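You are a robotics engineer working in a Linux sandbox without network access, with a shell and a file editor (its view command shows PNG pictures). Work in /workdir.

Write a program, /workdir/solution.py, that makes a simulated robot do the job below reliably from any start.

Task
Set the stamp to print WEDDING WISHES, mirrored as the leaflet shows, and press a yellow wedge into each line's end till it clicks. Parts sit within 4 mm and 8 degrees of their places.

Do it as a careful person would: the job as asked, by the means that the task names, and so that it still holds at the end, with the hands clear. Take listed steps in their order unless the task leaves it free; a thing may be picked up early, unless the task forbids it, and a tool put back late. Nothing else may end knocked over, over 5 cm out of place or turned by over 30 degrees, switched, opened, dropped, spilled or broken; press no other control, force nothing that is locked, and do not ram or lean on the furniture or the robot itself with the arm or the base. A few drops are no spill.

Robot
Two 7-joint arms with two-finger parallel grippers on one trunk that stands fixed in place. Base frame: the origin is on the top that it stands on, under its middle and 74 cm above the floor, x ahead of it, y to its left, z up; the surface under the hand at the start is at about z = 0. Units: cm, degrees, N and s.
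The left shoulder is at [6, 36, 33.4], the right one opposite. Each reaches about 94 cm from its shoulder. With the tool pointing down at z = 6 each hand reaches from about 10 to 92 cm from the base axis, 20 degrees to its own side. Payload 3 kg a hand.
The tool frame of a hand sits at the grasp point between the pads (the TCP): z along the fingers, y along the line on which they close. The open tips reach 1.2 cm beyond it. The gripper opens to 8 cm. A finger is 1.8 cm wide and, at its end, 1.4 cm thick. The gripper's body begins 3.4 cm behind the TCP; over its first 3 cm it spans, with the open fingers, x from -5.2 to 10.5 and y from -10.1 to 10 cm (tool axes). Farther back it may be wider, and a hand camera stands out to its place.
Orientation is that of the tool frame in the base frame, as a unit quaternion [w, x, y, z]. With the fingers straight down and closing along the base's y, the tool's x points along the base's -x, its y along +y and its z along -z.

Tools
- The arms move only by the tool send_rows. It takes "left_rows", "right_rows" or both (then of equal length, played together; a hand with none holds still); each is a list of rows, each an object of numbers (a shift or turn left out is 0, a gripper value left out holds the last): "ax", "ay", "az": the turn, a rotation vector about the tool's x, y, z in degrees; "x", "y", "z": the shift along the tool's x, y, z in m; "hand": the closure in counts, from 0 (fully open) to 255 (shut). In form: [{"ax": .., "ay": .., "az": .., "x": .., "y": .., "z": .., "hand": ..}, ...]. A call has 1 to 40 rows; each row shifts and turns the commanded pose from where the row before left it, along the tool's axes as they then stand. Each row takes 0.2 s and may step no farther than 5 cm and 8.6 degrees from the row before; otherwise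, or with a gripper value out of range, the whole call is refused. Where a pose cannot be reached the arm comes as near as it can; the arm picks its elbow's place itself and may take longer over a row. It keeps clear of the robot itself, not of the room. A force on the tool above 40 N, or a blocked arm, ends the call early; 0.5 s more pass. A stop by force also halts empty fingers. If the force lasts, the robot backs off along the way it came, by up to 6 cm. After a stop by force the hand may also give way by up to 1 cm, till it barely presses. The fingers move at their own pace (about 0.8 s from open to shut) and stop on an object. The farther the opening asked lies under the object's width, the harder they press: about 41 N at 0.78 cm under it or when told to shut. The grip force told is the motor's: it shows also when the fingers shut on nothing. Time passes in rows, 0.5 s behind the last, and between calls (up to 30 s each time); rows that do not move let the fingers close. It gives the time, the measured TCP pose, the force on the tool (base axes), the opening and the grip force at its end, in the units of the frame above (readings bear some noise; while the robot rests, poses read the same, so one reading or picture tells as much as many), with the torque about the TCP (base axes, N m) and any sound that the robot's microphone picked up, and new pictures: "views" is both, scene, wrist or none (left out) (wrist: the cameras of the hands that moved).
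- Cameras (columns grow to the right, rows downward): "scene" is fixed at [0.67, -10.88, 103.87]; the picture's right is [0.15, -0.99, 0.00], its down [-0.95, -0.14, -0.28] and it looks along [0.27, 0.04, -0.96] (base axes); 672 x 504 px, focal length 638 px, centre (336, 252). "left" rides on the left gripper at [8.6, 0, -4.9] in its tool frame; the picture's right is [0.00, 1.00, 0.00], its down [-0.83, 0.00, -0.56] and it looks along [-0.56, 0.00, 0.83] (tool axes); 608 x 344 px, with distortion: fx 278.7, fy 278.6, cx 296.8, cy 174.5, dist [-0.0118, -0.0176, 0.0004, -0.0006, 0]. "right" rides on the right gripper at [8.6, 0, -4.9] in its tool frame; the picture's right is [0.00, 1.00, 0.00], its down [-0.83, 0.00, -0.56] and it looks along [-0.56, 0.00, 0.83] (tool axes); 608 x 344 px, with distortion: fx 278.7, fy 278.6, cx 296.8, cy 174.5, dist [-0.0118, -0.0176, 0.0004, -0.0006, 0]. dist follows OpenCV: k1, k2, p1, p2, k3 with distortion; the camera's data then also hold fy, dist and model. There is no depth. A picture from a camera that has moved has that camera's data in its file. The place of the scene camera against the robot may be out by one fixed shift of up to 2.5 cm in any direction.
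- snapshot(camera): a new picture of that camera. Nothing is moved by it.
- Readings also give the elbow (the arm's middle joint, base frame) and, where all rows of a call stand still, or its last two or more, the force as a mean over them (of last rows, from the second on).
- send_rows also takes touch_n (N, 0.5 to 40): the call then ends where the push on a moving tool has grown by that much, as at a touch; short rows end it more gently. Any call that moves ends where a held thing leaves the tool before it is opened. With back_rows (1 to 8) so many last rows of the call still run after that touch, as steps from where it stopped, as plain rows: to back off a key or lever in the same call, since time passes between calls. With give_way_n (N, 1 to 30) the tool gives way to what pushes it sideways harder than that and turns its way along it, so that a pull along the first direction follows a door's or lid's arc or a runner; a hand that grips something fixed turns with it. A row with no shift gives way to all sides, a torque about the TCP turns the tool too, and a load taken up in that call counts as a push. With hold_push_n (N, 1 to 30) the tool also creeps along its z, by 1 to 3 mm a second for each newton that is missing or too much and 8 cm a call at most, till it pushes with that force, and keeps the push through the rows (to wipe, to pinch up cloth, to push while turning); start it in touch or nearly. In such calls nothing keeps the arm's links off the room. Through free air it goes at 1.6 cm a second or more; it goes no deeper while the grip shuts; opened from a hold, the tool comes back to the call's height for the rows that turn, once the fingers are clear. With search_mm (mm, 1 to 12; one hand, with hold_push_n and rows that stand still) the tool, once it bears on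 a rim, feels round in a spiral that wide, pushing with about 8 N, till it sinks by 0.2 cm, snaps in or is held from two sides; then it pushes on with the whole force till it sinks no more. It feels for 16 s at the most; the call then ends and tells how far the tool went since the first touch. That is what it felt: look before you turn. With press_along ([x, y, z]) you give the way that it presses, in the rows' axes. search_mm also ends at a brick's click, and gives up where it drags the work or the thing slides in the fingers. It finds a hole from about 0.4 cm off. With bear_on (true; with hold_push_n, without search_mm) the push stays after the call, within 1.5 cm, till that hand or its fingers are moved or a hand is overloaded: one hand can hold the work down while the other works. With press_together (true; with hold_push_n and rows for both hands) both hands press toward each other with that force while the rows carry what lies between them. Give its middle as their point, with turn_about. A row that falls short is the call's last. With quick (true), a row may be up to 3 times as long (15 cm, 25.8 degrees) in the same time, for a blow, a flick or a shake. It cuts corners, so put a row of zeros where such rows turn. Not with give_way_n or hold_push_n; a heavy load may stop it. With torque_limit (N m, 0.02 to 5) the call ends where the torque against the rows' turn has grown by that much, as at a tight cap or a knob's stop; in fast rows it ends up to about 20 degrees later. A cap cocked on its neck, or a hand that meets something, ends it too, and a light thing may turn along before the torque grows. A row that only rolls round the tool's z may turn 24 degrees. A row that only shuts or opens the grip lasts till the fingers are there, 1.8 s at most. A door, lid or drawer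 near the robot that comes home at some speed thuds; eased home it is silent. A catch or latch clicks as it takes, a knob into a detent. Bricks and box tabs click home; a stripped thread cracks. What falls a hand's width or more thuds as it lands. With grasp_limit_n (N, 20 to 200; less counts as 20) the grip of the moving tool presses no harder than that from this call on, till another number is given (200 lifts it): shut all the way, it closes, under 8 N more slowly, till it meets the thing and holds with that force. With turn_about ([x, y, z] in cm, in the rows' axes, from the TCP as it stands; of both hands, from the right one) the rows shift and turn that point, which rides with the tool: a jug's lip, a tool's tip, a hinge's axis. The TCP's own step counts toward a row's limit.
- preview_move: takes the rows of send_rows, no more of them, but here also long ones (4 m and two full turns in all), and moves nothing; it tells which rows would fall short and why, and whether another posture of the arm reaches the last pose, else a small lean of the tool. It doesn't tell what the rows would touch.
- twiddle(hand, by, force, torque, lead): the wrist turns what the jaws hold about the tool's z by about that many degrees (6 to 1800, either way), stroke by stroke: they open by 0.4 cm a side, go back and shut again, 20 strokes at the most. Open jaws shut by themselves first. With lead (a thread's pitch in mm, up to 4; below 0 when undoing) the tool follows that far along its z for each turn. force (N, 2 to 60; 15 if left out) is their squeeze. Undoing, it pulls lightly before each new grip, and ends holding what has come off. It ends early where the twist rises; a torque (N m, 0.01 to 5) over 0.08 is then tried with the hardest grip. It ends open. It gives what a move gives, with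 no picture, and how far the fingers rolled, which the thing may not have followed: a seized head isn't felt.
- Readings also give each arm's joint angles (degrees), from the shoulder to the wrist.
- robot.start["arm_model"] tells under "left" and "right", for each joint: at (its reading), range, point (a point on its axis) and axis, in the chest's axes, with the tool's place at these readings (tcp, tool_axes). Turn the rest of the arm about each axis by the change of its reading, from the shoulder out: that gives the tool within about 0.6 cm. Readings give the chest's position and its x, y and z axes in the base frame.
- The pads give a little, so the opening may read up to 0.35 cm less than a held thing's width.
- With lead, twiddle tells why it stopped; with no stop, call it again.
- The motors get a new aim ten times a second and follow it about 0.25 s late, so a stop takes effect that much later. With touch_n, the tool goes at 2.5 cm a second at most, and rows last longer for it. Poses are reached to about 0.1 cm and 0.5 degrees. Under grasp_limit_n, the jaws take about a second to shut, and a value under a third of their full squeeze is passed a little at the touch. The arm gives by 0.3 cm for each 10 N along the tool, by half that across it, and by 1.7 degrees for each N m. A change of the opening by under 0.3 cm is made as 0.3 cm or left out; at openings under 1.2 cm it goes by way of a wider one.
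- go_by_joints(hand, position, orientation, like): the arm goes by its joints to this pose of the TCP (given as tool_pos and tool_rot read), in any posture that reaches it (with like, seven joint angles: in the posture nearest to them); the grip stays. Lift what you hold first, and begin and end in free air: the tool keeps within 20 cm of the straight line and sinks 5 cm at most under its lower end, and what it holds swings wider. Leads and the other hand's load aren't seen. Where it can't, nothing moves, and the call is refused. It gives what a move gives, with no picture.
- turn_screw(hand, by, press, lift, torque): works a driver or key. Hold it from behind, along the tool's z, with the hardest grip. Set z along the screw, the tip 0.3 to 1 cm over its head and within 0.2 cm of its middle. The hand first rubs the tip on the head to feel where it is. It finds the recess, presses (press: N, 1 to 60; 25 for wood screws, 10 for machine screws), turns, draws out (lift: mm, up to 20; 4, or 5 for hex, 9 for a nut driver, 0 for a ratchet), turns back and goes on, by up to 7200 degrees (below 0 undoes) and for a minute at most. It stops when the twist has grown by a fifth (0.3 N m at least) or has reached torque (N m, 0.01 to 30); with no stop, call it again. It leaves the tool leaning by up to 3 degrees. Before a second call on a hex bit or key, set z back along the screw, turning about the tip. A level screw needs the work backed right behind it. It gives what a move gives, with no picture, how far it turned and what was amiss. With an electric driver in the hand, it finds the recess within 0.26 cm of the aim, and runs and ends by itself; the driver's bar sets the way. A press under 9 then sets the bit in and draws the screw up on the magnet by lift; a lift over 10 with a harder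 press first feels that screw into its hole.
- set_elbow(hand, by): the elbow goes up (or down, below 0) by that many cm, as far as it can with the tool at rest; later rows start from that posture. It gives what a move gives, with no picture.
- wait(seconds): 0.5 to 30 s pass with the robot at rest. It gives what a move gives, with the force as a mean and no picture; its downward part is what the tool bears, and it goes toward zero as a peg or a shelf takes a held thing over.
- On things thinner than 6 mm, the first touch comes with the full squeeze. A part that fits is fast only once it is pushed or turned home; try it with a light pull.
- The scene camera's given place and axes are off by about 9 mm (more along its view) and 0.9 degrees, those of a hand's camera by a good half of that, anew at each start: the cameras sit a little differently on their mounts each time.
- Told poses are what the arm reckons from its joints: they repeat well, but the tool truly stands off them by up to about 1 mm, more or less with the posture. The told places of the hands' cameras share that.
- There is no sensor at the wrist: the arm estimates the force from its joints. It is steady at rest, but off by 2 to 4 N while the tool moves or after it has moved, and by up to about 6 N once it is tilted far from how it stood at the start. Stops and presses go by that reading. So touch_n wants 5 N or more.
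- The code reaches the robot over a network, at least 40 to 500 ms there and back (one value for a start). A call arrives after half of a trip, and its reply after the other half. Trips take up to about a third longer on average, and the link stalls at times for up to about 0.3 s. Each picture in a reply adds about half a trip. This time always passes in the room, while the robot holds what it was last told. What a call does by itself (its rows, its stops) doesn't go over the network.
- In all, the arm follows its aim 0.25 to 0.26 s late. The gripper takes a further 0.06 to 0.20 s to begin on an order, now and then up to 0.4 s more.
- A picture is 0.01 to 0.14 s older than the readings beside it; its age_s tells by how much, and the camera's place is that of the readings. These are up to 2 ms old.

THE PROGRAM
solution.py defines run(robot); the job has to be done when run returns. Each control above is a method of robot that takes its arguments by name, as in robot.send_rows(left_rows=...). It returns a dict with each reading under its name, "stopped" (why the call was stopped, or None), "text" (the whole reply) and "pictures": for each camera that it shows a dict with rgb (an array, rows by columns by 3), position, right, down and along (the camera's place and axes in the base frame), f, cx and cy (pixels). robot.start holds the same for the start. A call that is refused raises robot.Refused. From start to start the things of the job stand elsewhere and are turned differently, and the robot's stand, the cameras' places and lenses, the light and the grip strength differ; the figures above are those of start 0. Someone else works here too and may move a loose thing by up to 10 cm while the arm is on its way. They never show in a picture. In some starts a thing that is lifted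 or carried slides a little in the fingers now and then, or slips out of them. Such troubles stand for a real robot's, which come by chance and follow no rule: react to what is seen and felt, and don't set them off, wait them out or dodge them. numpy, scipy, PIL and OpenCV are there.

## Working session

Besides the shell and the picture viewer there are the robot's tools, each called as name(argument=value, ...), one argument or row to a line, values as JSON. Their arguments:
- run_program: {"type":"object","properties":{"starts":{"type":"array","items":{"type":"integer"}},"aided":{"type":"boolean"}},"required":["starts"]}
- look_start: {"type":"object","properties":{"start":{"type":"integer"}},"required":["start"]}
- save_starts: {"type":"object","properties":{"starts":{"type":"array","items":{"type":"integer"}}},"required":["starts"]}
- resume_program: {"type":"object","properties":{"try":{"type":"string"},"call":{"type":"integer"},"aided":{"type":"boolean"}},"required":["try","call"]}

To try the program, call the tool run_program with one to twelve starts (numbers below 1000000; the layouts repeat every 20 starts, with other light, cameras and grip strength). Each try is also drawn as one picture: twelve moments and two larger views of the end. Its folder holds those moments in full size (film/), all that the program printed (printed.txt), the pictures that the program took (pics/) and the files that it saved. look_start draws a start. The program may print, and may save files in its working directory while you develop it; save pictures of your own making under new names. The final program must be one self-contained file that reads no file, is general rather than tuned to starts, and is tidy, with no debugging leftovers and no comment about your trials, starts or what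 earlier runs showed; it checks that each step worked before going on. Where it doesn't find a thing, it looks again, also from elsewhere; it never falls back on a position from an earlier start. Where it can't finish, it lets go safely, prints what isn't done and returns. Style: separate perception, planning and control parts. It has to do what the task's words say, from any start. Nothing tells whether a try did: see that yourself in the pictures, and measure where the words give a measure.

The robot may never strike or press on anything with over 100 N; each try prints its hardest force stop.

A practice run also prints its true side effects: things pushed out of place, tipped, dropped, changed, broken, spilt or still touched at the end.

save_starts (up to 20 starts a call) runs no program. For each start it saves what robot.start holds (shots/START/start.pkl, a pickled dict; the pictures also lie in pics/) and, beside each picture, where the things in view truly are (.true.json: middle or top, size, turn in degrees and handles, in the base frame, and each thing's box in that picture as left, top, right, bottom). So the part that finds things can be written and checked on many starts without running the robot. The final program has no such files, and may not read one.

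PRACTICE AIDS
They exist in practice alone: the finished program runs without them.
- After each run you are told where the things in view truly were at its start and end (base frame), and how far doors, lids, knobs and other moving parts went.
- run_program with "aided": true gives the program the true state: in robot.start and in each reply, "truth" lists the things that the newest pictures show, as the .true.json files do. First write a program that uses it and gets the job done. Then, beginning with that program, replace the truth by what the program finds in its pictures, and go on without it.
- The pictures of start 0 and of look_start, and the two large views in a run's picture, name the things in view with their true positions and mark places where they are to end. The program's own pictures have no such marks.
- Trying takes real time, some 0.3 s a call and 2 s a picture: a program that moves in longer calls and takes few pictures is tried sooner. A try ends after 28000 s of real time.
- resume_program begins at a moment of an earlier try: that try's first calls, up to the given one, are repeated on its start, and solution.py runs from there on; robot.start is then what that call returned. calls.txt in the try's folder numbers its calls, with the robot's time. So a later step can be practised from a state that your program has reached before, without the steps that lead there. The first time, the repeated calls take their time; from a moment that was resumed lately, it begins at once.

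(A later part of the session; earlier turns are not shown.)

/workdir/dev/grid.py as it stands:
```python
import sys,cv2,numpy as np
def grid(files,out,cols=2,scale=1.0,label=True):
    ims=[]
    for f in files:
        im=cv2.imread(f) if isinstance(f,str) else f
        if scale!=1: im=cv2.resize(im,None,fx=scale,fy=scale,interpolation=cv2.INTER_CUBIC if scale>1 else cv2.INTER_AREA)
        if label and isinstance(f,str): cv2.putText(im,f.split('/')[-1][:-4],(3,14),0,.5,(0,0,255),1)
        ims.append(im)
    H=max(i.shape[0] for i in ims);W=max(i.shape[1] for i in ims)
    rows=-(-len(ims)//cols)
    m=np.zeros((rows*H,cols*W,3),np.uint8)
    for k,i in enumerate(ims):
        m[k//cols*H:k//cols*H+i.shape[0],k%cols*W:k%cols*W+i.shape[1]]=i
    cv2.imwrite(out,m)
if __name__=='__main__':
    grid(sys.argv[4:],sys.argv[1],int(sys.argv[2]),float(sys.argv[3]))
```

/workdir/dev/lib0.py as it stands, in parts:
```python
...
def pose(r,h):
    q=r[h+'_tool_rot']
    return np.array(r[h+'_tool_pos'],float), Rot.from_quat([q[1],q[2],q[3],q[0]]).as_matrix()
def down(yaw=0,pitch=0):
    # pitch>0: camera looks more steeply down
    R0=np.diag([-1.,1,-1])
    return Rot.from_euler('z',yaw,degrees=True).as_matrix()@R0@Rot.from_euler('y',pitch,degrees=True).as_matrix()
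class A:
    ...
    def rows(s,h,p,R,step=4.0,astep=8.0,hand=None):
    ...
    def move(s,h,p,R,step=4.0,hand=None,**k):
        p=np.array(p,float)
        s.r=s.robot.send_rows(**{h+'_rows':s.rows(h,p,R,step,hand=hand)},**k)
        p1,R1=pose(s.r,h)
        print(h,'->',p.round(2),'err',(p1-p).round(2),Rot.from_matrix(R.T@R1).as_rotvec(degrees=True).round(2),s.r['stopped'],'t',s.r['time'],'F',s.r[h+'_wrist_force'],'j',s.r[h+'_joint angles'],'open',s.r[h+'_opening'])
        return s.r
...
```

```bash
cd /workdir; sed "s/'truth'.*//" runs/005_start4/printed.txt | cut -c1-420; python3 dev/grid.py tmp/a.png 2 1.2 $(ls runs/005_start4/pics/*.png | grep -v 000_ | tail -n +3| head -10)
```

```text
left -> [42. 32. 30.] err [-0.1   0.   -0.02] [ 0.   -0.11  0.  ] None t 2.3 F [-0.7, 0.3, 0.9] j [21.0, -32.2, -14.3, 154.2, -8.9, 57.5, 13.6] open 8.0
right -> [ 36.  -32.5  20. ] err [-0.04 -0.05 -0.04] [ 0.11  0.   -0.11] None t 3.7 F [1.1, -0.3, -0.1] j [3.7, -32.1, 3.6, 171.6, 2.8, 40.5, 4.6] open 8.0
time: 3.7
left_tool_pos: [41.92, 31.95, 29.99]
left_tool_rot: [0.0, 0.0, 1.0, 0.0]
left_wrist_force: [-0.7, 0.4, 0.9]
left_ft_torque: [-0.36, 0.1, -0.03]
left_opening: 8.0
left_gripper_force: 0.0
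left_joint angles: [21.0, -32.2, -14.2, 154.2, -9.0, 57.5, 13.7]
left_elbow: [-2.7, 41.49, 64.39]
right_tool_pos: [35.96, -32.55, 19.96]
right_tool_rot: [0.0, -0.001, 1.0, -0.001]
right_wrist_force: [1.1, -0.3, -0.1]
right_ft_torque: [-0.21, 0.07, 0.03]
right_opening: 8.0
right_gripper_force: 0.1
right_joint angles: [3.7, -32.1, 3.6, 171.6, 2.8, 40.5, 4.6]
right_elbow: [-3.8, -36.11, 64.61]
right joints allow a turn about the tool's z of: [150.0, -260.0]
chest position: [-0.02, 0.0, 33.39]
chest axes: [[1.0, -0.0001, 0.0], [0.0001, 1.0, 0.0], [0.0, 0.0, 1.0]]
right -> [ 36.  -32.5   8. ] err [0.04 0.03 0.05] [ 0.26 -0.4   0.03] None t 6.6 F [2.0, -0.5, 1.7] j [23.7, -2.3, -17.9, 172.9, -1.8, 9.1, -86.5] open 8.0
1 {'x': 0} {} moved [-0.    0.01  0.03] [-0.16 -0.01  0.16] p [ 36.03 -32.47   8.02] None 7.4 F [1.8, -1.1, 1.7] 8.0 0.1
1 {'x': 0} {} moved [ 0.001 -0.01  -0.01 ] [ 0.16  0.01 -0.  ] p [ 36.04 -32.47   8.03] None 8.1 F [1.7, -1.1, 1.7] 8.0 0.1
1 {'x': 0} {} moved [-0.001  0.01  -0.   ] [0. 0. 0.] p [ 36.03 -32.47   8.03] None 8.9 F [1.7, -1.1, 1.7] 8.0 0.0
1 {'y': 0.0002} {} moved [0.   0.   0.01] [0. 0. 0.] p [ 36.03 -32.47   8.02] None 9.7 F [1.8, -1.1, 1.6] 8.0 0.1
1 {'y': 0.0002} {} moved [0. 0. 0.] [0. 0. 0.] p [ 36.03 -32.47   8.02] None 10.4 F [1.8, -1.1, 1.7] 8.0 0.1
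1 {'y': 0.0002} {} moved [-0.   -0.   -0.01] [0. 0. 0.] p [ 36.03 -32.47   8.03] None 11.2 F [1.7, -1.1, 1.7] 8.0 0.1
1 {'y': 0.0002} {} moved [ 0.005  0.08  -0.01 ] [0. 0. 0.] p [ 35.95 -32.48   8.04] None 11.9 F [1.6, -1.2, 1.7] 8.0 0.1
1 {'y': 0.0002} {} moved [0. 0. 0.] [0. 0. 0.] p [ 35.95 -32.48   8.04] None 12.7 F [1.6, -1.2, 1.8] 8.0 0.1
1 {'y': 0.0002} {} moved [0. 0. 0.] [0. 0. 0.] p [ 35.95 -32.48   8.04] None 13.4 F [1.6, -1.2, 1.8] 8.0 0.0
1 {'y': 0.0002} {} moved [0. 0. 0.] [0. 0. 0.] p [ 35.95 -32.48   8.04] None 14.2 F [1.7, -1.2, 1.8] 8.0 0.0
1 {'y': 0.0002} {} moved [0. 0. 0.] [-0.16 -0.01  0.  ] p [ 35.95 -32.48   8.04] None 14.9 F [1.7, -1.1, 1.8] 8.0 0.1
1 {'y': -0.0002} {} moved [0. 0. 0.] [ 0.16  0.01 -0.  ] p [ 35.95 -32.48   8.04] None 15.7 F [1.6, -1.2, 1.7] 8.0 0.1
1 {'y': -0.0002} {} moved [0. 0. 0.] [0. 0. 0.] p [ 35.95 -32.48   8.04] None 16.4 F [1.7, -1.1, 1.8] 8.0 0.0
1 {'y': -0.0002} {} moved [0. 0. 0.] [-0.16 -0.01  0.  ] p [ 35.95 -32.48   8.04] None 17.2 F [1.7, -1.2, 1.8] 8.0 0.0
1 {'y': -0.0002} {} moved [0. 0. 0.] [0. 0. 0.] p [ 35.95 -32.48   8.04] None 18.0 F [1.6, -1.2, 1.8] 8.0 0.0
1 {'y': -0.0002} {} moved [0. 0. 0.] [ 0.16  0.01 -0.  ] p [ 35.95 -32.48   8.04] None 18.7 F [1.7, -1.1, 1.9] 8.0 0.1
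1 {'y': -0.0002} {} moved [ 0.007 -0.1    0.01 ] [-0.16 -0.01  0.  ] p [ 36.05 -32.48   8.03] None 19.5 F [1.4, -1.1, 1.0] 8.0 0.3
1 {'y': -0.0002} {} moved [ 0.001 -0.01  -0.01 ] [ 0.16  0.01 -0.  ] p [ 36.06 -32.48   8.04] None 20.2 F [1.3, -1.1, 0.9] 8.0 0.1
1 {'y': -0.0002} {} moved [0. 0. 0.] [0. 0. 0.] p [ 36.06 -32.48   8.04] None 21.0 F [1.3, -1.1, 0.9] 8.0 0.0
1 {'x': 0.0005} {} moved [0. 0. 0.] [0. 0. 0.] p [ 36.06 -32.48   8.04] None 21.8 F [1.3, -1.1, 1.0] 8.0 0.1
1 {'x': 0.0005} {} moved [ 0.091 -0.004  0.019] [-0.16 -0.01  0.  ] p [ 36.07 -32.57   8.02] None 22.5 F [1.7, -0.6, -0.2] 8.0 0.1
1 {'x': 0.0005} {} moved [0.   0.   0.01] [0. 0. 0.] p [ 36.07 -32.57   8.01] None 23.3 F [1.8, -0.7, -0.2] 8.0 0.1
1 {'x': 0.0005} {} moved [ 0.083 -0.045 -0.011] [0. 0. 0.] p [ 36.12 -32.65   8.02] None 24.0 F [1.2, -0.4, 0.0] 8.0 0.1
1 {'x': -0.0005} {} moved [-0.083  0.045  0.001] [ 0.16  0.01 -0.  ] p [ 36.07 -32.57   8.02] None 24.9 F [1.7, -0.8, 0.4] 8.0 0.1
1 {'x': -0.0005} {} moved [0. 0. 0.] [0. 0. 0.] p [ 36.07 -32.57   8.02] None 25.6 F [1.7, -0.7, 0.4] 8.0 0.1
1 {'x': -0.0005} {} moved [-0.092  0.024  0.011] [0. 0. 0.] p [ 36.04 -32.48   8.01] None 26.4 F [1.2, -0.9, 0.6] 8.0 0.0
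1 {'x': -0.0005} {} moved [0. 0. 0.] [0. 0. 0.] p [ 36.04 -32.48   8.01] None 27.1 F [1.2, -0.9, 0.6] 8.0 0.0
5 {'z': 0.002} {} moved [-0.036  0.042  1.   ] [-0.16 -0.01  0.  ] p [ 36.   -32.44   7.01] None 28.7 F [1.2, 1.5, -0.1] 8.0 0.1
5 {'z': 0.002} {} moved [ 0.011 -0.068  0.95 ] [0. 0. 0.] p [ 36.07 -32.44   6.06] None 30.4 F [0.9, 1.7, 1.3] 8.0 0.1
5 {'z': 0.002} {} moved [-0.004  0.021  1.02 ] [0. 0. 0.] p [ 36.05 -32.43   5.04] None 31.9 F [1.4, 1.5, 1.9] 8.0 0.1
5 {'z': 0.002} {} moved [ 0.038 -0.006  0.99 ] [ 0.16  0.01 -0.  ] p [ 36.06 -32.46   4.05] None 33.5 F [-0.8, 1.7, 0.4] 8.0 0.1
5 {'z': -0.002} {} moved [-0.002  0.076 -0.96 ] [-0.16 -0.01  0.  ] p [ 35.98 -32.47   5.01] None 35.0 F [0.4, 1.4, 0.9] 8.0 0.0
5 {'z': -0.002} {} moved [-0.022 -0.083 -1.   ] [0. 0. 0.] p [ 36.06 -32.45   6.01] None 36.6 F [1.0, 0.6, 2.1] 8.0 0.1
5 {'z': -0.002} {} moved [-0.03   0.047 -1.01 ] [ 0.16  0.01 -0.  ] p [ 36.01 -32.43   7.02] None 38.1 F [0.5, 0.2, 2.1] 8.0 0.1
5 {'z': -0.002} {} moved [ 0.038 -0.072 -0.99 ] [0. 0. 0.] p [ 36.08 -32.47   8.01] None 39.7 F [-0.2, 2.0, 0.4] 8.0 0.1
1 {'az': 0.3} {} moved [0. 0. 0.] [0. 0. 0.] p [ 36.08 -32.47   8.01] None 40.5 F [-0.2, 2.1, 0.4] 8.0 0.0
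1 {'az': 0.3} {} moved [0.   0.   0.01] [0.   0.   0.49] p [ 36.08 -32.47   8.  ] None 41.2 F [-0.3, 1.7, 0.0] 8.0 0.0
1 {'az': 0.3} {} moved [0. 0. 0.] [0.   0.   0.57] p [ 36.08 -32.47   8.  ] None 42.0 F [-0.4, 1.5, -0.2] 8.0 0.1
1 {'hand': 0} {} moved [-0.    0.01 -0.  ] [-0.16 -0.    0.  ] p [ 36.07 -32.47   8.  ] None 42.7 F [-0.4, 1.5, -0.1] 8.0 0.0
1 {'hand': 100} {} moved [ 0.001 -0.01   0.01 ] [0. 0. 0.] p [ 36.08 -32.47   7.99] None 44.0 F [-0.4, 1.5, -0.2] 4.9 0.1
1 {'hand': 150} {} moved [-0.01 -0.    0.  ] [0. 0. 0.] p [ 36.08 -32.46   7.99] None 45.4 F [-0.4, 1.5, -0.2] 3.31 0.0
1 {'hand': 200} {} moved [0. 0. 0.] [0. 0. 0.] p [ 36.08 -32.46   7.99] None 46.5 F [-0.5, 1.6, -0.1] 1.69 0.1
1 {'hand': 255} {} moved [0.01 0.01 0.01] [0. 0. 0.] p [ 36.07 -32.47   7.98] None 47.6 F [-0.5, 1.4, -0.1] 0.0 25.9
1 {'hand': 150} {} moved [-0.01 -0.01  0.  ] [0. 0. 0.] p [ 36.08 -32.46   7.98] None 48.8 F [-0.5, 1.5, 0.0] 3.31 0.0
right -> [ 36.  -32.5   2.9] err [-0.07  0.    0.08] [-0.01  0.16 -0.13] None t 49.9 F [2.3, 2.2, 3.4] j [10.1, 13.0, 3.9, 169.1, 26.6, -2.3, -106.7] open 3.31
1 {'hand': 255} {'grasp_limit_n': 25} moved [0.019 0.011 0.02 ] [0. 0. 0.] p [ 35.92 -32.52   2.96] None 51.1 F [2.0, 2.5, 3.1] 2.11 22.6
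time: 51.1
left_tool_pos: [42.02, 31.97, 29.99]
left_tool_rot: [0.001, 0.0, 1.0, 0.0]
left_wrist_force: [-1.1, 0.2, 0.9]
left_mean force: [-1.13, 0.2, 0.83]
left_ft_torque: [-0.28, 0.08, -0.08]
left_opening: 8.0
left_gripper_force: 0.0
left_joint angles: [21.0, -32.0, -14.2, 154.0, -8.9, 57.5, 13.6]
left_elbow: [-2.59, 41.5, 64.42]
right_tool_pos: [35.92, -32.52, 2.96]
right_tool_rot: [0.001, 0.732, -0.681, 0.001]
right_wrist_force: [2.0, 2.5, 3.1]
right_mean force: [1.99, 2.52, 3.14]
right_ft_torque: [-0.42, 0.13, 0.05]
right_opening: 2.11
right_gripper_force: 22.6
right_joint angles: [10.1, 13.0, 4.0, 169.1, 26.6, -2.3, -106.7]
right_elbow: [20.8, -32.8, 62.3]
right joints allow a turn about the tool's z of: [260.0, -170.0]
chest position: [-0.02, 0.0, 33.39]
chest axes: [[1.0, 0.0, 0.0], [0.0, 1.0, 0.0], [0.0, 0.0, 1.0]]
right -> [ 36.  -32.5   8. ] err [-0.02  0.03  0.01] [ 0.08  0.08 -0.13] None t 52.1 F [1.3, 0.6, 0.8] j [34.2, -2.4, -30.0, 172.8, -8.2, 9.3, -81.8] open 2.11
right -> [27.96 -5.4   8.  ] err [ 0.07  0.1  -0.04] [-0.03  0.11  0.25] None t 54.6 F [1.4, 1.6, 0.4] j [55.9, 6.3, -1.4, 159.6, 0.8, 14.2, 20.3] open 2.11
right -> [27.96 -5.4   5.6 ] err [ 0.05 -0.08  0.05] [-0.03  0.11  0.14] None t 55.4 F [3.5, -0.2, 0.2] j [55.4, 11.2, -0.9, 159.0, 1.3, 9.9, 19.7] open 2.11
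right -> [27.96 -5.4   5.5 ] err [0.05 0.01 0.  ] [-0.03  0.11  0.14] None t 56.2 F [2.3, 0.7, -0.2] j [55.5, 11.6, -0.9, 158.9, 1.3, 9.7, 19.8] open 2.11
20 {'z': 0.001} {'touch_n': 6} moved [-0.033  0.027  1.15 ] [0. 0. 0.] p [28.02 -5.35  4.35] stopped in row 13 (right hand): the force on the tool changed by as much as was asked; the commanded pose now lies on the row's line, as far along as the tool got 59.5 F [1.7, 1.7, 1.5] 2.11 22.5
time: 59.5
left_tool_pos: [42.03, 31.97, 30.0]
left_tool_rot: [0.001, 0.0, 1.0, 0.0]
left_wrist_force: [-1.2, 0.6, 1.3]
left_ft_torque: [-0.27, 0.05, -0.14]
left_opening: 8.0
left_gripper_force: 0.0
left_joint angles: [20.9, -32.0, -14.2, 154.0, -8.9, 57.5, 13.6]
left_elbow: [-2.59, 41.5, 64.42]
right_tool_pos: [28.02, -5.35, 4.35]
right_tool_rot: [-0.001, -0.288, 0.958, 0.0]
right_wrist_force: [1.7, 1.7, 1.5]
right_ft_torque: [-0.35, 0.24, 0.02]
right_opening: 2.11
right_gripper_force: 22.5
right_joint angles: [55.3, 14.1, -0.6, 158.3, 1.5, 7.8, 19.7]
right_elbow: [14.99, -23.21, 61.99]
right joints allow a turn about the tool's z of: [150.0, -280.0]
chest position: [-0.02, 0.0, 33.39]
chest axes: [[1.0, 0.0, 0.0], [0.0, 1.0, 0.0], [0.0, 0.0, 1.0]]
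stopped in row 13 (right hand): the force on the tool changed by as much as was asked; the commanded pose now lies on the row's line, as far along as the tool got
[24.8, 52.8, 2.5] 0 {'stopped': None, 'text': 'every row is in reach', 'every row is in reach': '', 
[24.8, 52.8, 2.5] 90 {'stopped': None, 'text': 'every row is in reach', 'every row is in reach': '', 
[25, 30, 3] 0 {'stopped': None, 'text': 'left hand would fall short: row 1 (row 1: joint 4 at its end (1 is at the shoulder); short by 12.3 cm and 0.0 degrees; no clear posture reaches the last pose from here; it does with the tool turned by [0.0, 15.0, 0.0] degrees about the base axes)', 'left hand would fall short': 'row 1 (row 1: joint 4 at its end (1 is at the shoulder); short by 12.3 cm and 0.0 degrees; no clear
[25, 30, 3] 90 {'stopped': None, 'text': "left hand would fall short: row 8, 9, 10, 11, 12 (row 8: the arm would meet the robot's body; short by 1.6 cm and 4.0 degrees; no clear posture reaches the last pose from here; it does with the tool turned by [-11.0, 11.0, 0.0] degrees about the base axes)", 'left hand would fall short': "row 8, 9, 10, 11, 12 (row 8: the arm would meet the robot's body; short by 1.6 cm and 4.
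[19, 31.7, 3] 0 {'stopped': None, 'text': "left hand would fall short: row 1 (row 1: the arm would meet the robot's body; short by 20.4 cm and 0.0 degrees; no clear posture reaches the last pose from here)", 'left hand would fall short': "row 1 (row 1: the arm would meet the robot's body; short by 20.4 cm and 0.0 degrees; no clear posture reaches the last pose from here)", 
[19, 31.7, 3] 90 {'stopped': None, 'text': "left hand would fall short: row 6, 7, 8, 9, 10, 11, 12 (row 6: the arm would meet the robot's body; short by 2.6 cm and 7.0 degrees; no clear posture reaches the last pose from here)", 'left hand would fall short': "row 6, 7, 8, 9, 10, 11, 12 (row 6: the arm would meet the robot's body; short by 2.6 cm and 7.0 degrees; no clear posture reaches the last pose from here)", 
[28, 40, 3] 0 {'stopped': None, 'text': "left hand would fall short: row 1 (row 1: the arm would meet the robot's body; short by 8.1 cm and 0.0 degrees; another posture of the arm reaches the last pose)", 'left hand would fall short': "row 1 (row 1: the arm would meet the robot's body; short by 8.1 cm and 0.0 degrees; another posture of the arm reaches the last pose)", 
[28, 40, 3] 90 {'stopped': None, 'text': "left hand would fall short: row 10, 11, 12 (row 10: the arm would meet the robot's body; short by 2.6 cm and 8.0 degrees; another posture of the arm reaches the last pose)", 'left hand would fall short': "row 10, 11, 12 (row 10: the arm would meet the robot's body; short by 2.6 cm and 8.0 degrees; another posture of the arm reaches the last pose)", 
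```

View /workdir/tmp/a.png

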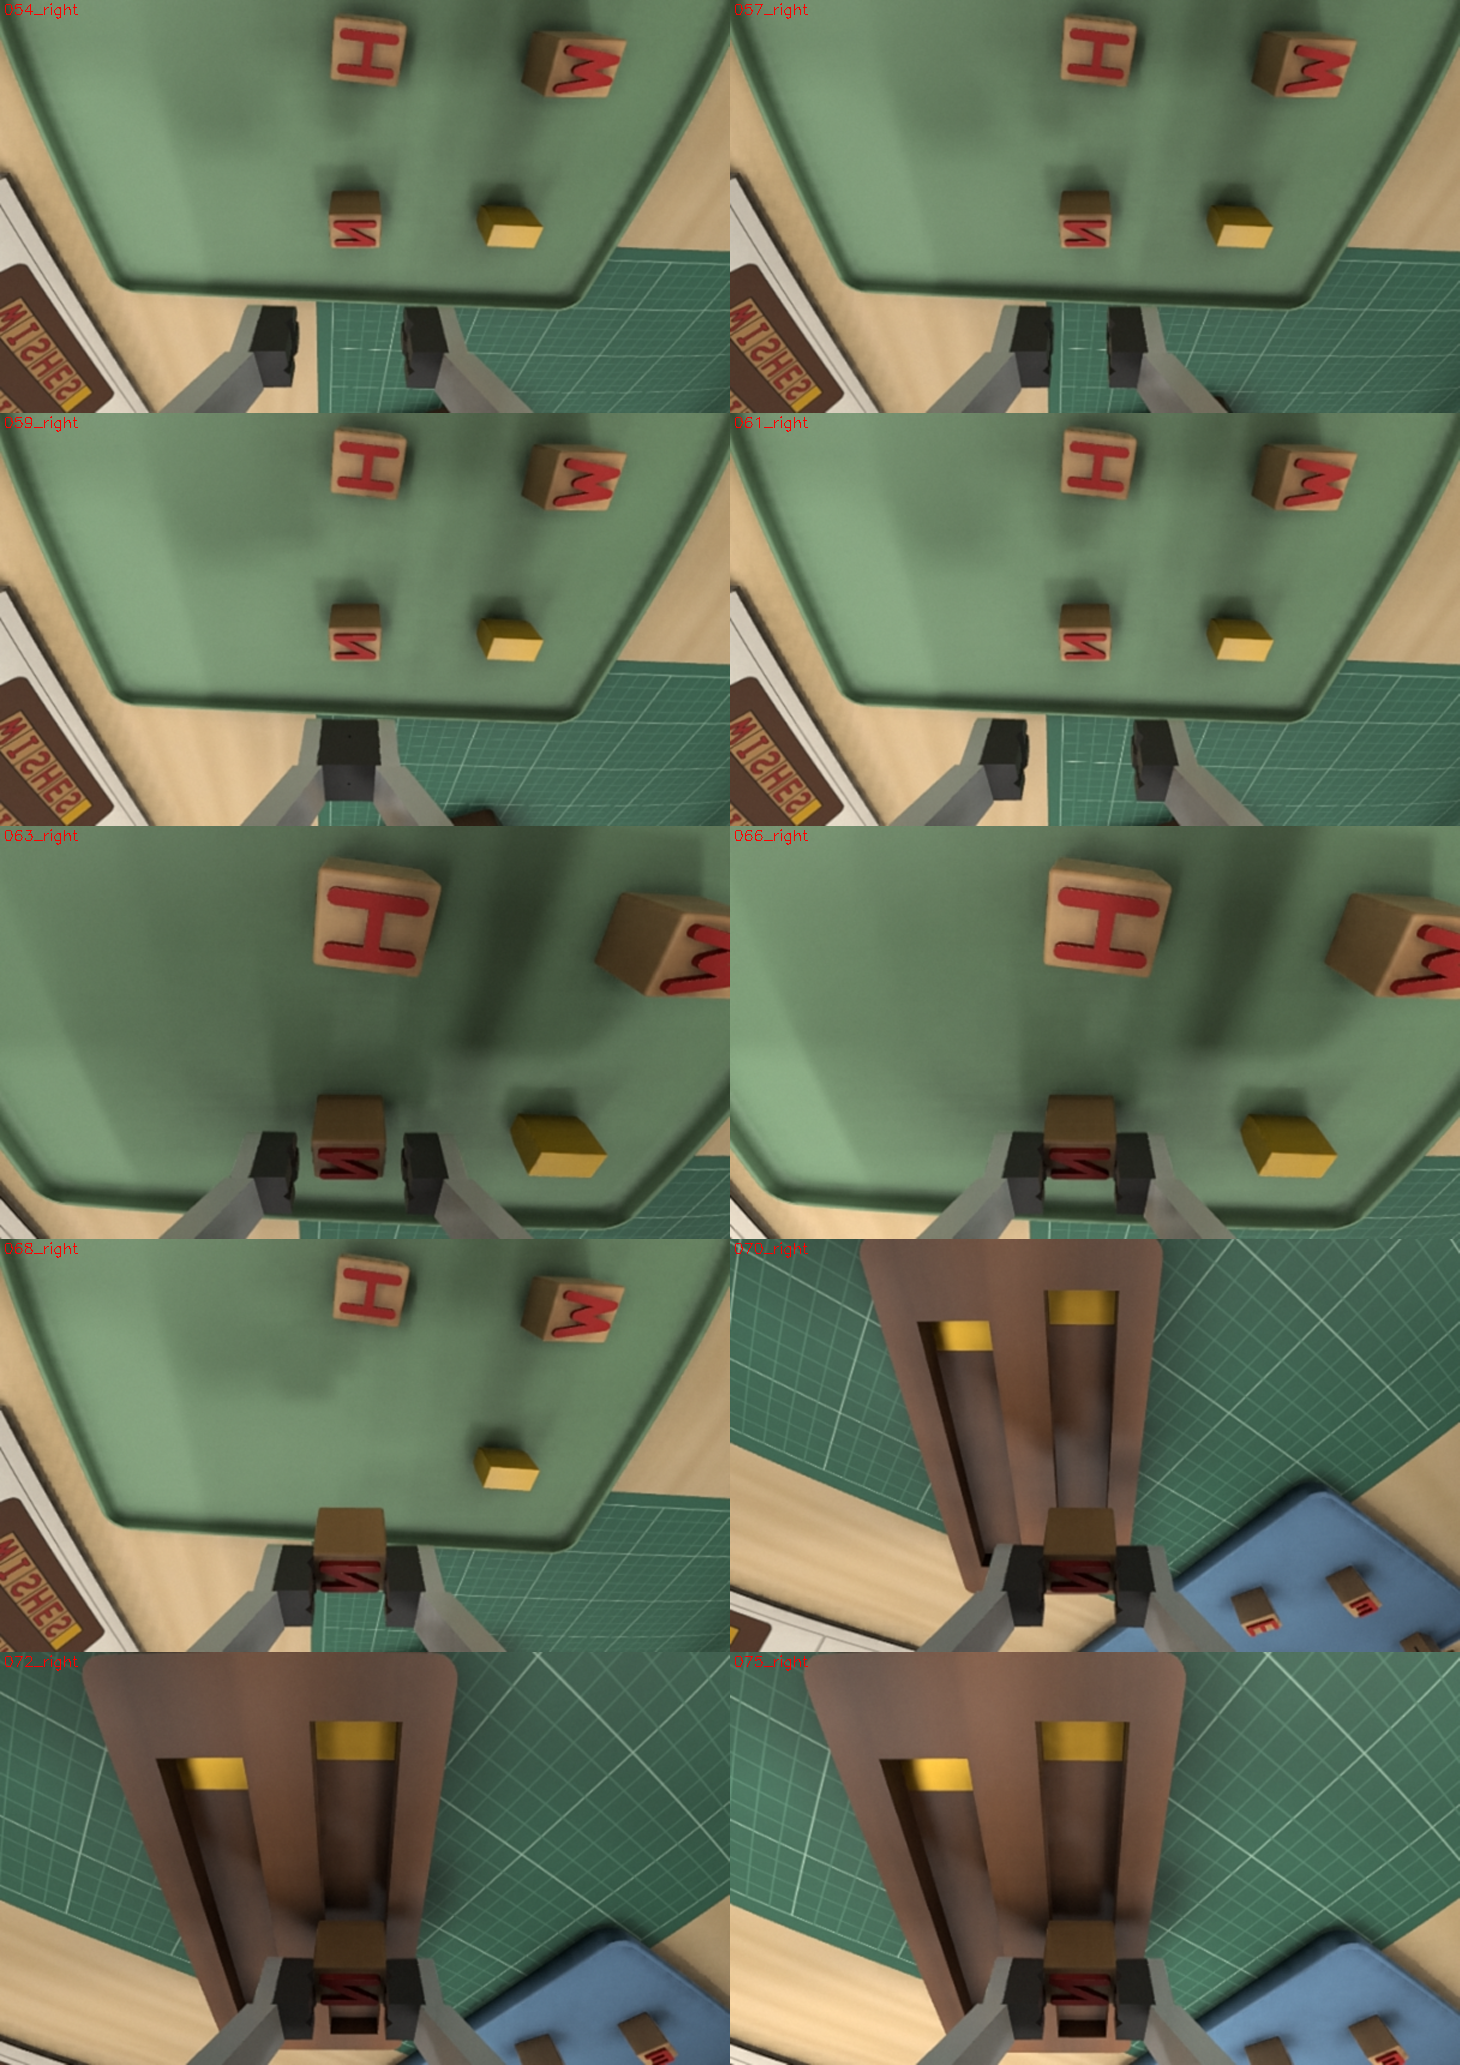

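```bash
cd /workdir; cat dev/lib0.py > solution.py; cat >> solution.py <<'E'
def snap(a,h):
    r=a.robot.snapshot(camera=h); r['reading']={k:v for k,v in a.r.items() if k not in('pictures','truth')}
    a.n+=1; pickle.dump(r,open(f'snap{a.n}.pkl','wb'))
def raw(a,h,rows,**k):
    p0,R0=pose(a.r,h)
    a.r=a.robot.send_rows(**{h+'_rows':rows},**k)
    p,R=pose(a.r,h)
    print(len(rows),rows[0],k,'moved',(R0.T@(p-p0)).round(3),Rot.from_matrix(R0.T@R).as_rotvec(degrees=True).round(2),'p',p,(a.r['stopped'] or '')[:20],a.r['time'],'F',a.r[h+'_wrist_force'],a.r[h+'_opening'],a.r[h+'_joint angles'])
def run(robot):
    a=A(robot);h='right'
    a.move('left',[42,32,30],down())
    a.move('right',[36,-32.5,20],down())
    raw(a,h,[{'hand':150}])
    a.move('right',[36,-32.5,8],down(94))
    a.move('right',[36,-32.5,2.9],down(94))
    raw(a,h,[{'hand':255}],grasp_limit_n=30)
    a.move('right',[36,-32.5,8],down(94))
    u=np.array([np.cos(np.radians(33.6)),np.sin(np.radians(33.6)),0]);v=np.array([-u[1],u[0],0])
    c=np.array([29.1,-7.11,0])+2.055*v
    a.move('right',c+[0,0,8],down(33.6))
    a.move('right',c+[0,0,5.6],down(33.6))
    for i in range(30): raw(a,h,[{'y':0.0001}])
    for i in range(30): raw(a,h,[{'y':-0.0001}])
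    for i in range(15): raw(a,h,[{'z':-0.0002}])
    for i in range(10): raw(a,h,[{'ax':0.2}])
    for dy in (0,0.07,0.14,0.21,-0.07,-0.14,-0.21):
        print('dy',dy)
        a.move('right',c+[0,0,6]+v*dy,down(33.6))
        a.move('right',c+[0,0,5.5]+v*dy,down(33.6));snap(a,h)
        raw(a,h,[{'z':0.002}]*8,touch_n=10);snap(a,h)
        raw(a,h,[{'z':-0.005}]*4)
E
```

```text
(no output)
```

run_program(
  starts=[4],
)

```text
start 4: the program ran to its end; ended at 112 s after 136 calls; force stops 0; side effects: st letter is still touched; picture: runs/006_start4/film.png
truly, at the start (base frame, cm): type holder middle [29.1, -7.0, 1.4], turned 34.0 degrees; letter w block middle [29.0, -39.5, 1.5], turned -86.0 degrees; letter e block middle [32.0, 11.1, 1.5], turned -112.0 degrees; letter d block middle [36.0, -46.5, 1.5], turned -90.0 degrees; letter d block middle [37.9, 21.8, 1.5], turned 152.0 degrees; letter i block middle [28.6, 28.5, 1.5], turned -173.0 degrees; letter n block middle [36.0, -32.5, 1.5], turned -86.0 degrees; letter g block middle [43.0, 18.5, 1.5], turned -97.0 degrees; letter w block middle [51.3, -41.2, 1.1], turned -170.0 degrees; letter i block middle [29.2, 36.8, 1.1], turned 55.0 degrees; letter s block middle [29.0, -46.5, 1.5], turned -81.0 degrees; letter h block middle [36.0, -39.5, 1.5], turned -93.0 degrees; letter e block middle [27.1, 14.8, 1.5], turned 169.0 degrees; letter s block middle [36.7, 33.6, 1.1], turned 36.0 degrees; locking wedge middle [43.0, 11.5, 1.3], turned -90.0 degrees; locking wedge middle [29.0, -32.5, 1.3], turned -90.0 degrees
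truly, at the end (base frame, cm): type holder middle [29.1, -7.0, 1.4], turned 34.0 degrees; letter e block middle [32.0, 11.1, 1.5], turned -112.0 degrees; letter d block middle [37.9, 21.8, 1.5], turned 152.0 degrees; letter i block middle [28.6, 28.5, 1.5], turned -173.0 degrees; letter n block middle [28.2, -5.6, 5.7], turned -146.0 degrees; letter g block middle [43.0, 18.5, 1.5], turned -97.0 degrees; letter w block middle [51.3, -41.2, 1.1], turned -170.0 degrees; letter i block middle [29.2, 36.8, 1.1], turned 55.0 degrees; letter h block middle [36.0, -39.5, 1.5], turned -93.0 degrees; letter e block middle [27.1, 14.8, 1.5], turned 169.0 degrees; letter s block middle [36.7, 33.6, 1.1], turned 36.0 degrees; locking wedge middle [43.0, 11.5, 1.3], turned -90.0 degrees; blue letter tray middle [36.0, 18.5, 0.6], turned -90.0 degrees; stamp leaflet middle [61.7, -12.0, 13.3], turned -89.0 degrees; napkin middle [35.6, 50.8, 2.0], its own corners [[32.5, 60.3, 0.1], [31.4, 53.1, 0.8], [35.3, 37.7, 0.1], [39.8, 59.1, 0.1]], 29% lying open; green letter tray middle [36.0, -39.5, 0.6], turned -90.0 degrees
 ] err [-0.03  0.03 -0.03] [0.11 0.03 0.25] None t 95.9 F [1.5, 1.0, 1.6] j [53.6, 11.7, 0.8, 158.8, -1.5, 9.6, 22.6] open 2.11
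8 {'z': 0.002} {'touch_n': 10} moved [-0.003 -0.013  0.34 ] [-0.    0.    0.11] p [27.83 -5.2   5.13] stopped in row 4 (ri 97.3 F [1.4, 0.4, 2.5] 2.11 [53.6, 12.4, 0.7, 158.6, -1.6, 9.0, 22.7]
4 {'z': -0.005} {} moved [ 5.90e-02 -2.00e-03 -2.01e+00] [0. 0. 0.] p [27.78 -5.23  7.14]  98.8 F [0.4, 0.0, -1.0] 2.11 [53.3, 8.0, 1.1, 159.5, -1.2, 12.5, 22.4]
dy -0.07
right -> [28.   -5.46  6.  ] err [0.05 0.02 0.04] [-0.41 -0.24 -0.23] None t 99.5 F [-0.6, 0.0, 0.9] j [52.1, 10.3, 1.9, 159.4, -0.2, 10.0, 20.4] open 2.11
right -> [28.   -5.46  5.5 ] err [ 0.08 -0.01 -0.07] [ 0.25 -0.04  0.36] None t 100.3 F [-0.4, -0.6, -0.1] j [53.3, 11.7, 0.5, 158.9, -1.6, 9.5, 22.3] open 2.11
8 {'z': 0.002} {'touch_n': 10} moved [-0.002  0.023  0.29 ] [0. 0. 0.] p [28.07 -5.45  5.14] stopped in row 5 (ri 101.9 F [0.3, -0.6, 2.5] 2.11 [53.3, 12.3, 0.5, 158.7, -1.8, 9.1, 22.3]
4 {'z': -0.005} {} moved [ 0.046  0.01  -2.04 ] [-0.03  0.11 -0.  ] p [28.02 -5.46  7.18]  103.3 F [-0.1, 0.0, 2.0] 2.11 [53.0, 7.9, 1.0, 159.6, -1.3, 12.7, 22.1]
dy -0.14
right -> [28.04 -5.51  6.  ] err [0.02 0.   0.  ] [ 0.25 -0.04 -0.12] None t 104.1 F [0.3, -0.6, 2.0] j [52.9, 10.3, 0.9, 159.2, -1.8, 10.5, 21.8] open 2.11
right -> [28.04 -5.51  5.5 ] err [ 0.02 -0.02 -0.04] [-0.33 -0.1  -0.12] None t 104.8 F [2.1, 0.0, 1.7] j [52.0, 11.6, 1.8, 159.2, -0.7, 9.0, 20.7] open 2.11
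8 {'z': 0.002} {'touch_n': 10} moved [0.009 0.004 0.31 ] [0. 0. 0.] p [28.05 -5.53  5.15] stopped in row 3 (ri 106.2 F [1.1, 0.1, 1.0] 2.11 [52.1, 12.3, 1.7, 159.0, -0.9, 8.5, 20.8]
4 {'z': -0.005} {} moved [-1.00e-03  2.50e-02 -1.97e+00] [-0.13  0.44  0.  ] p [28.04 -5.52  7.12]  107.8 F [0.8, 0.1, 0.5] 2.11 [51.1, 7.9, 2.8, 159.6, 0.8, 12.6, 19.5]
dy -0.21
right -> [28.08 -5.57  6.  ] err [-0.05  0.05  0.03] [ 0.22  0.07 -0.12] None t 108.5 F [0.6, 0.7, 0.6] j [52.5, 10.3, 1.2, 159.3, -2.2, 10.5, 22.1] open 2.11
right -> [28.08 -5.57  5.5 ] err [ 0.06 -0.03  0.02] [ 0.22  0.07 -0.12] None t 109.3 F [1.0, 0.0, 1.5] j [52.4, 11.4, 1.1, 159.1, -2.3, 9.6, 22.0] open 2.11
8 {'z': 0.002} {'touch_n': 10} moved [ 0.005 -0.007  0.39 ] [0. 0. 0.] p [28.14 -5.61  5.13] stopped in row 4 (ri 110.7 F [-0.2, 0.5, 3.4] 2.11 [52.5, 12.3, 1.0, 158.9, -2.5, 8.9, 22.2]
4 {'z': -0.005} {} moved [ 0.072 -0.021 -1.95 ] [0. 0. 0.] p [28.09 -5.66  7.08]  112.1 F [0.4, -0.7, 0.1] 2.11 [52.0, 7.9, 1.6, 159.8, -1.9, 12.3, 21.7]
```

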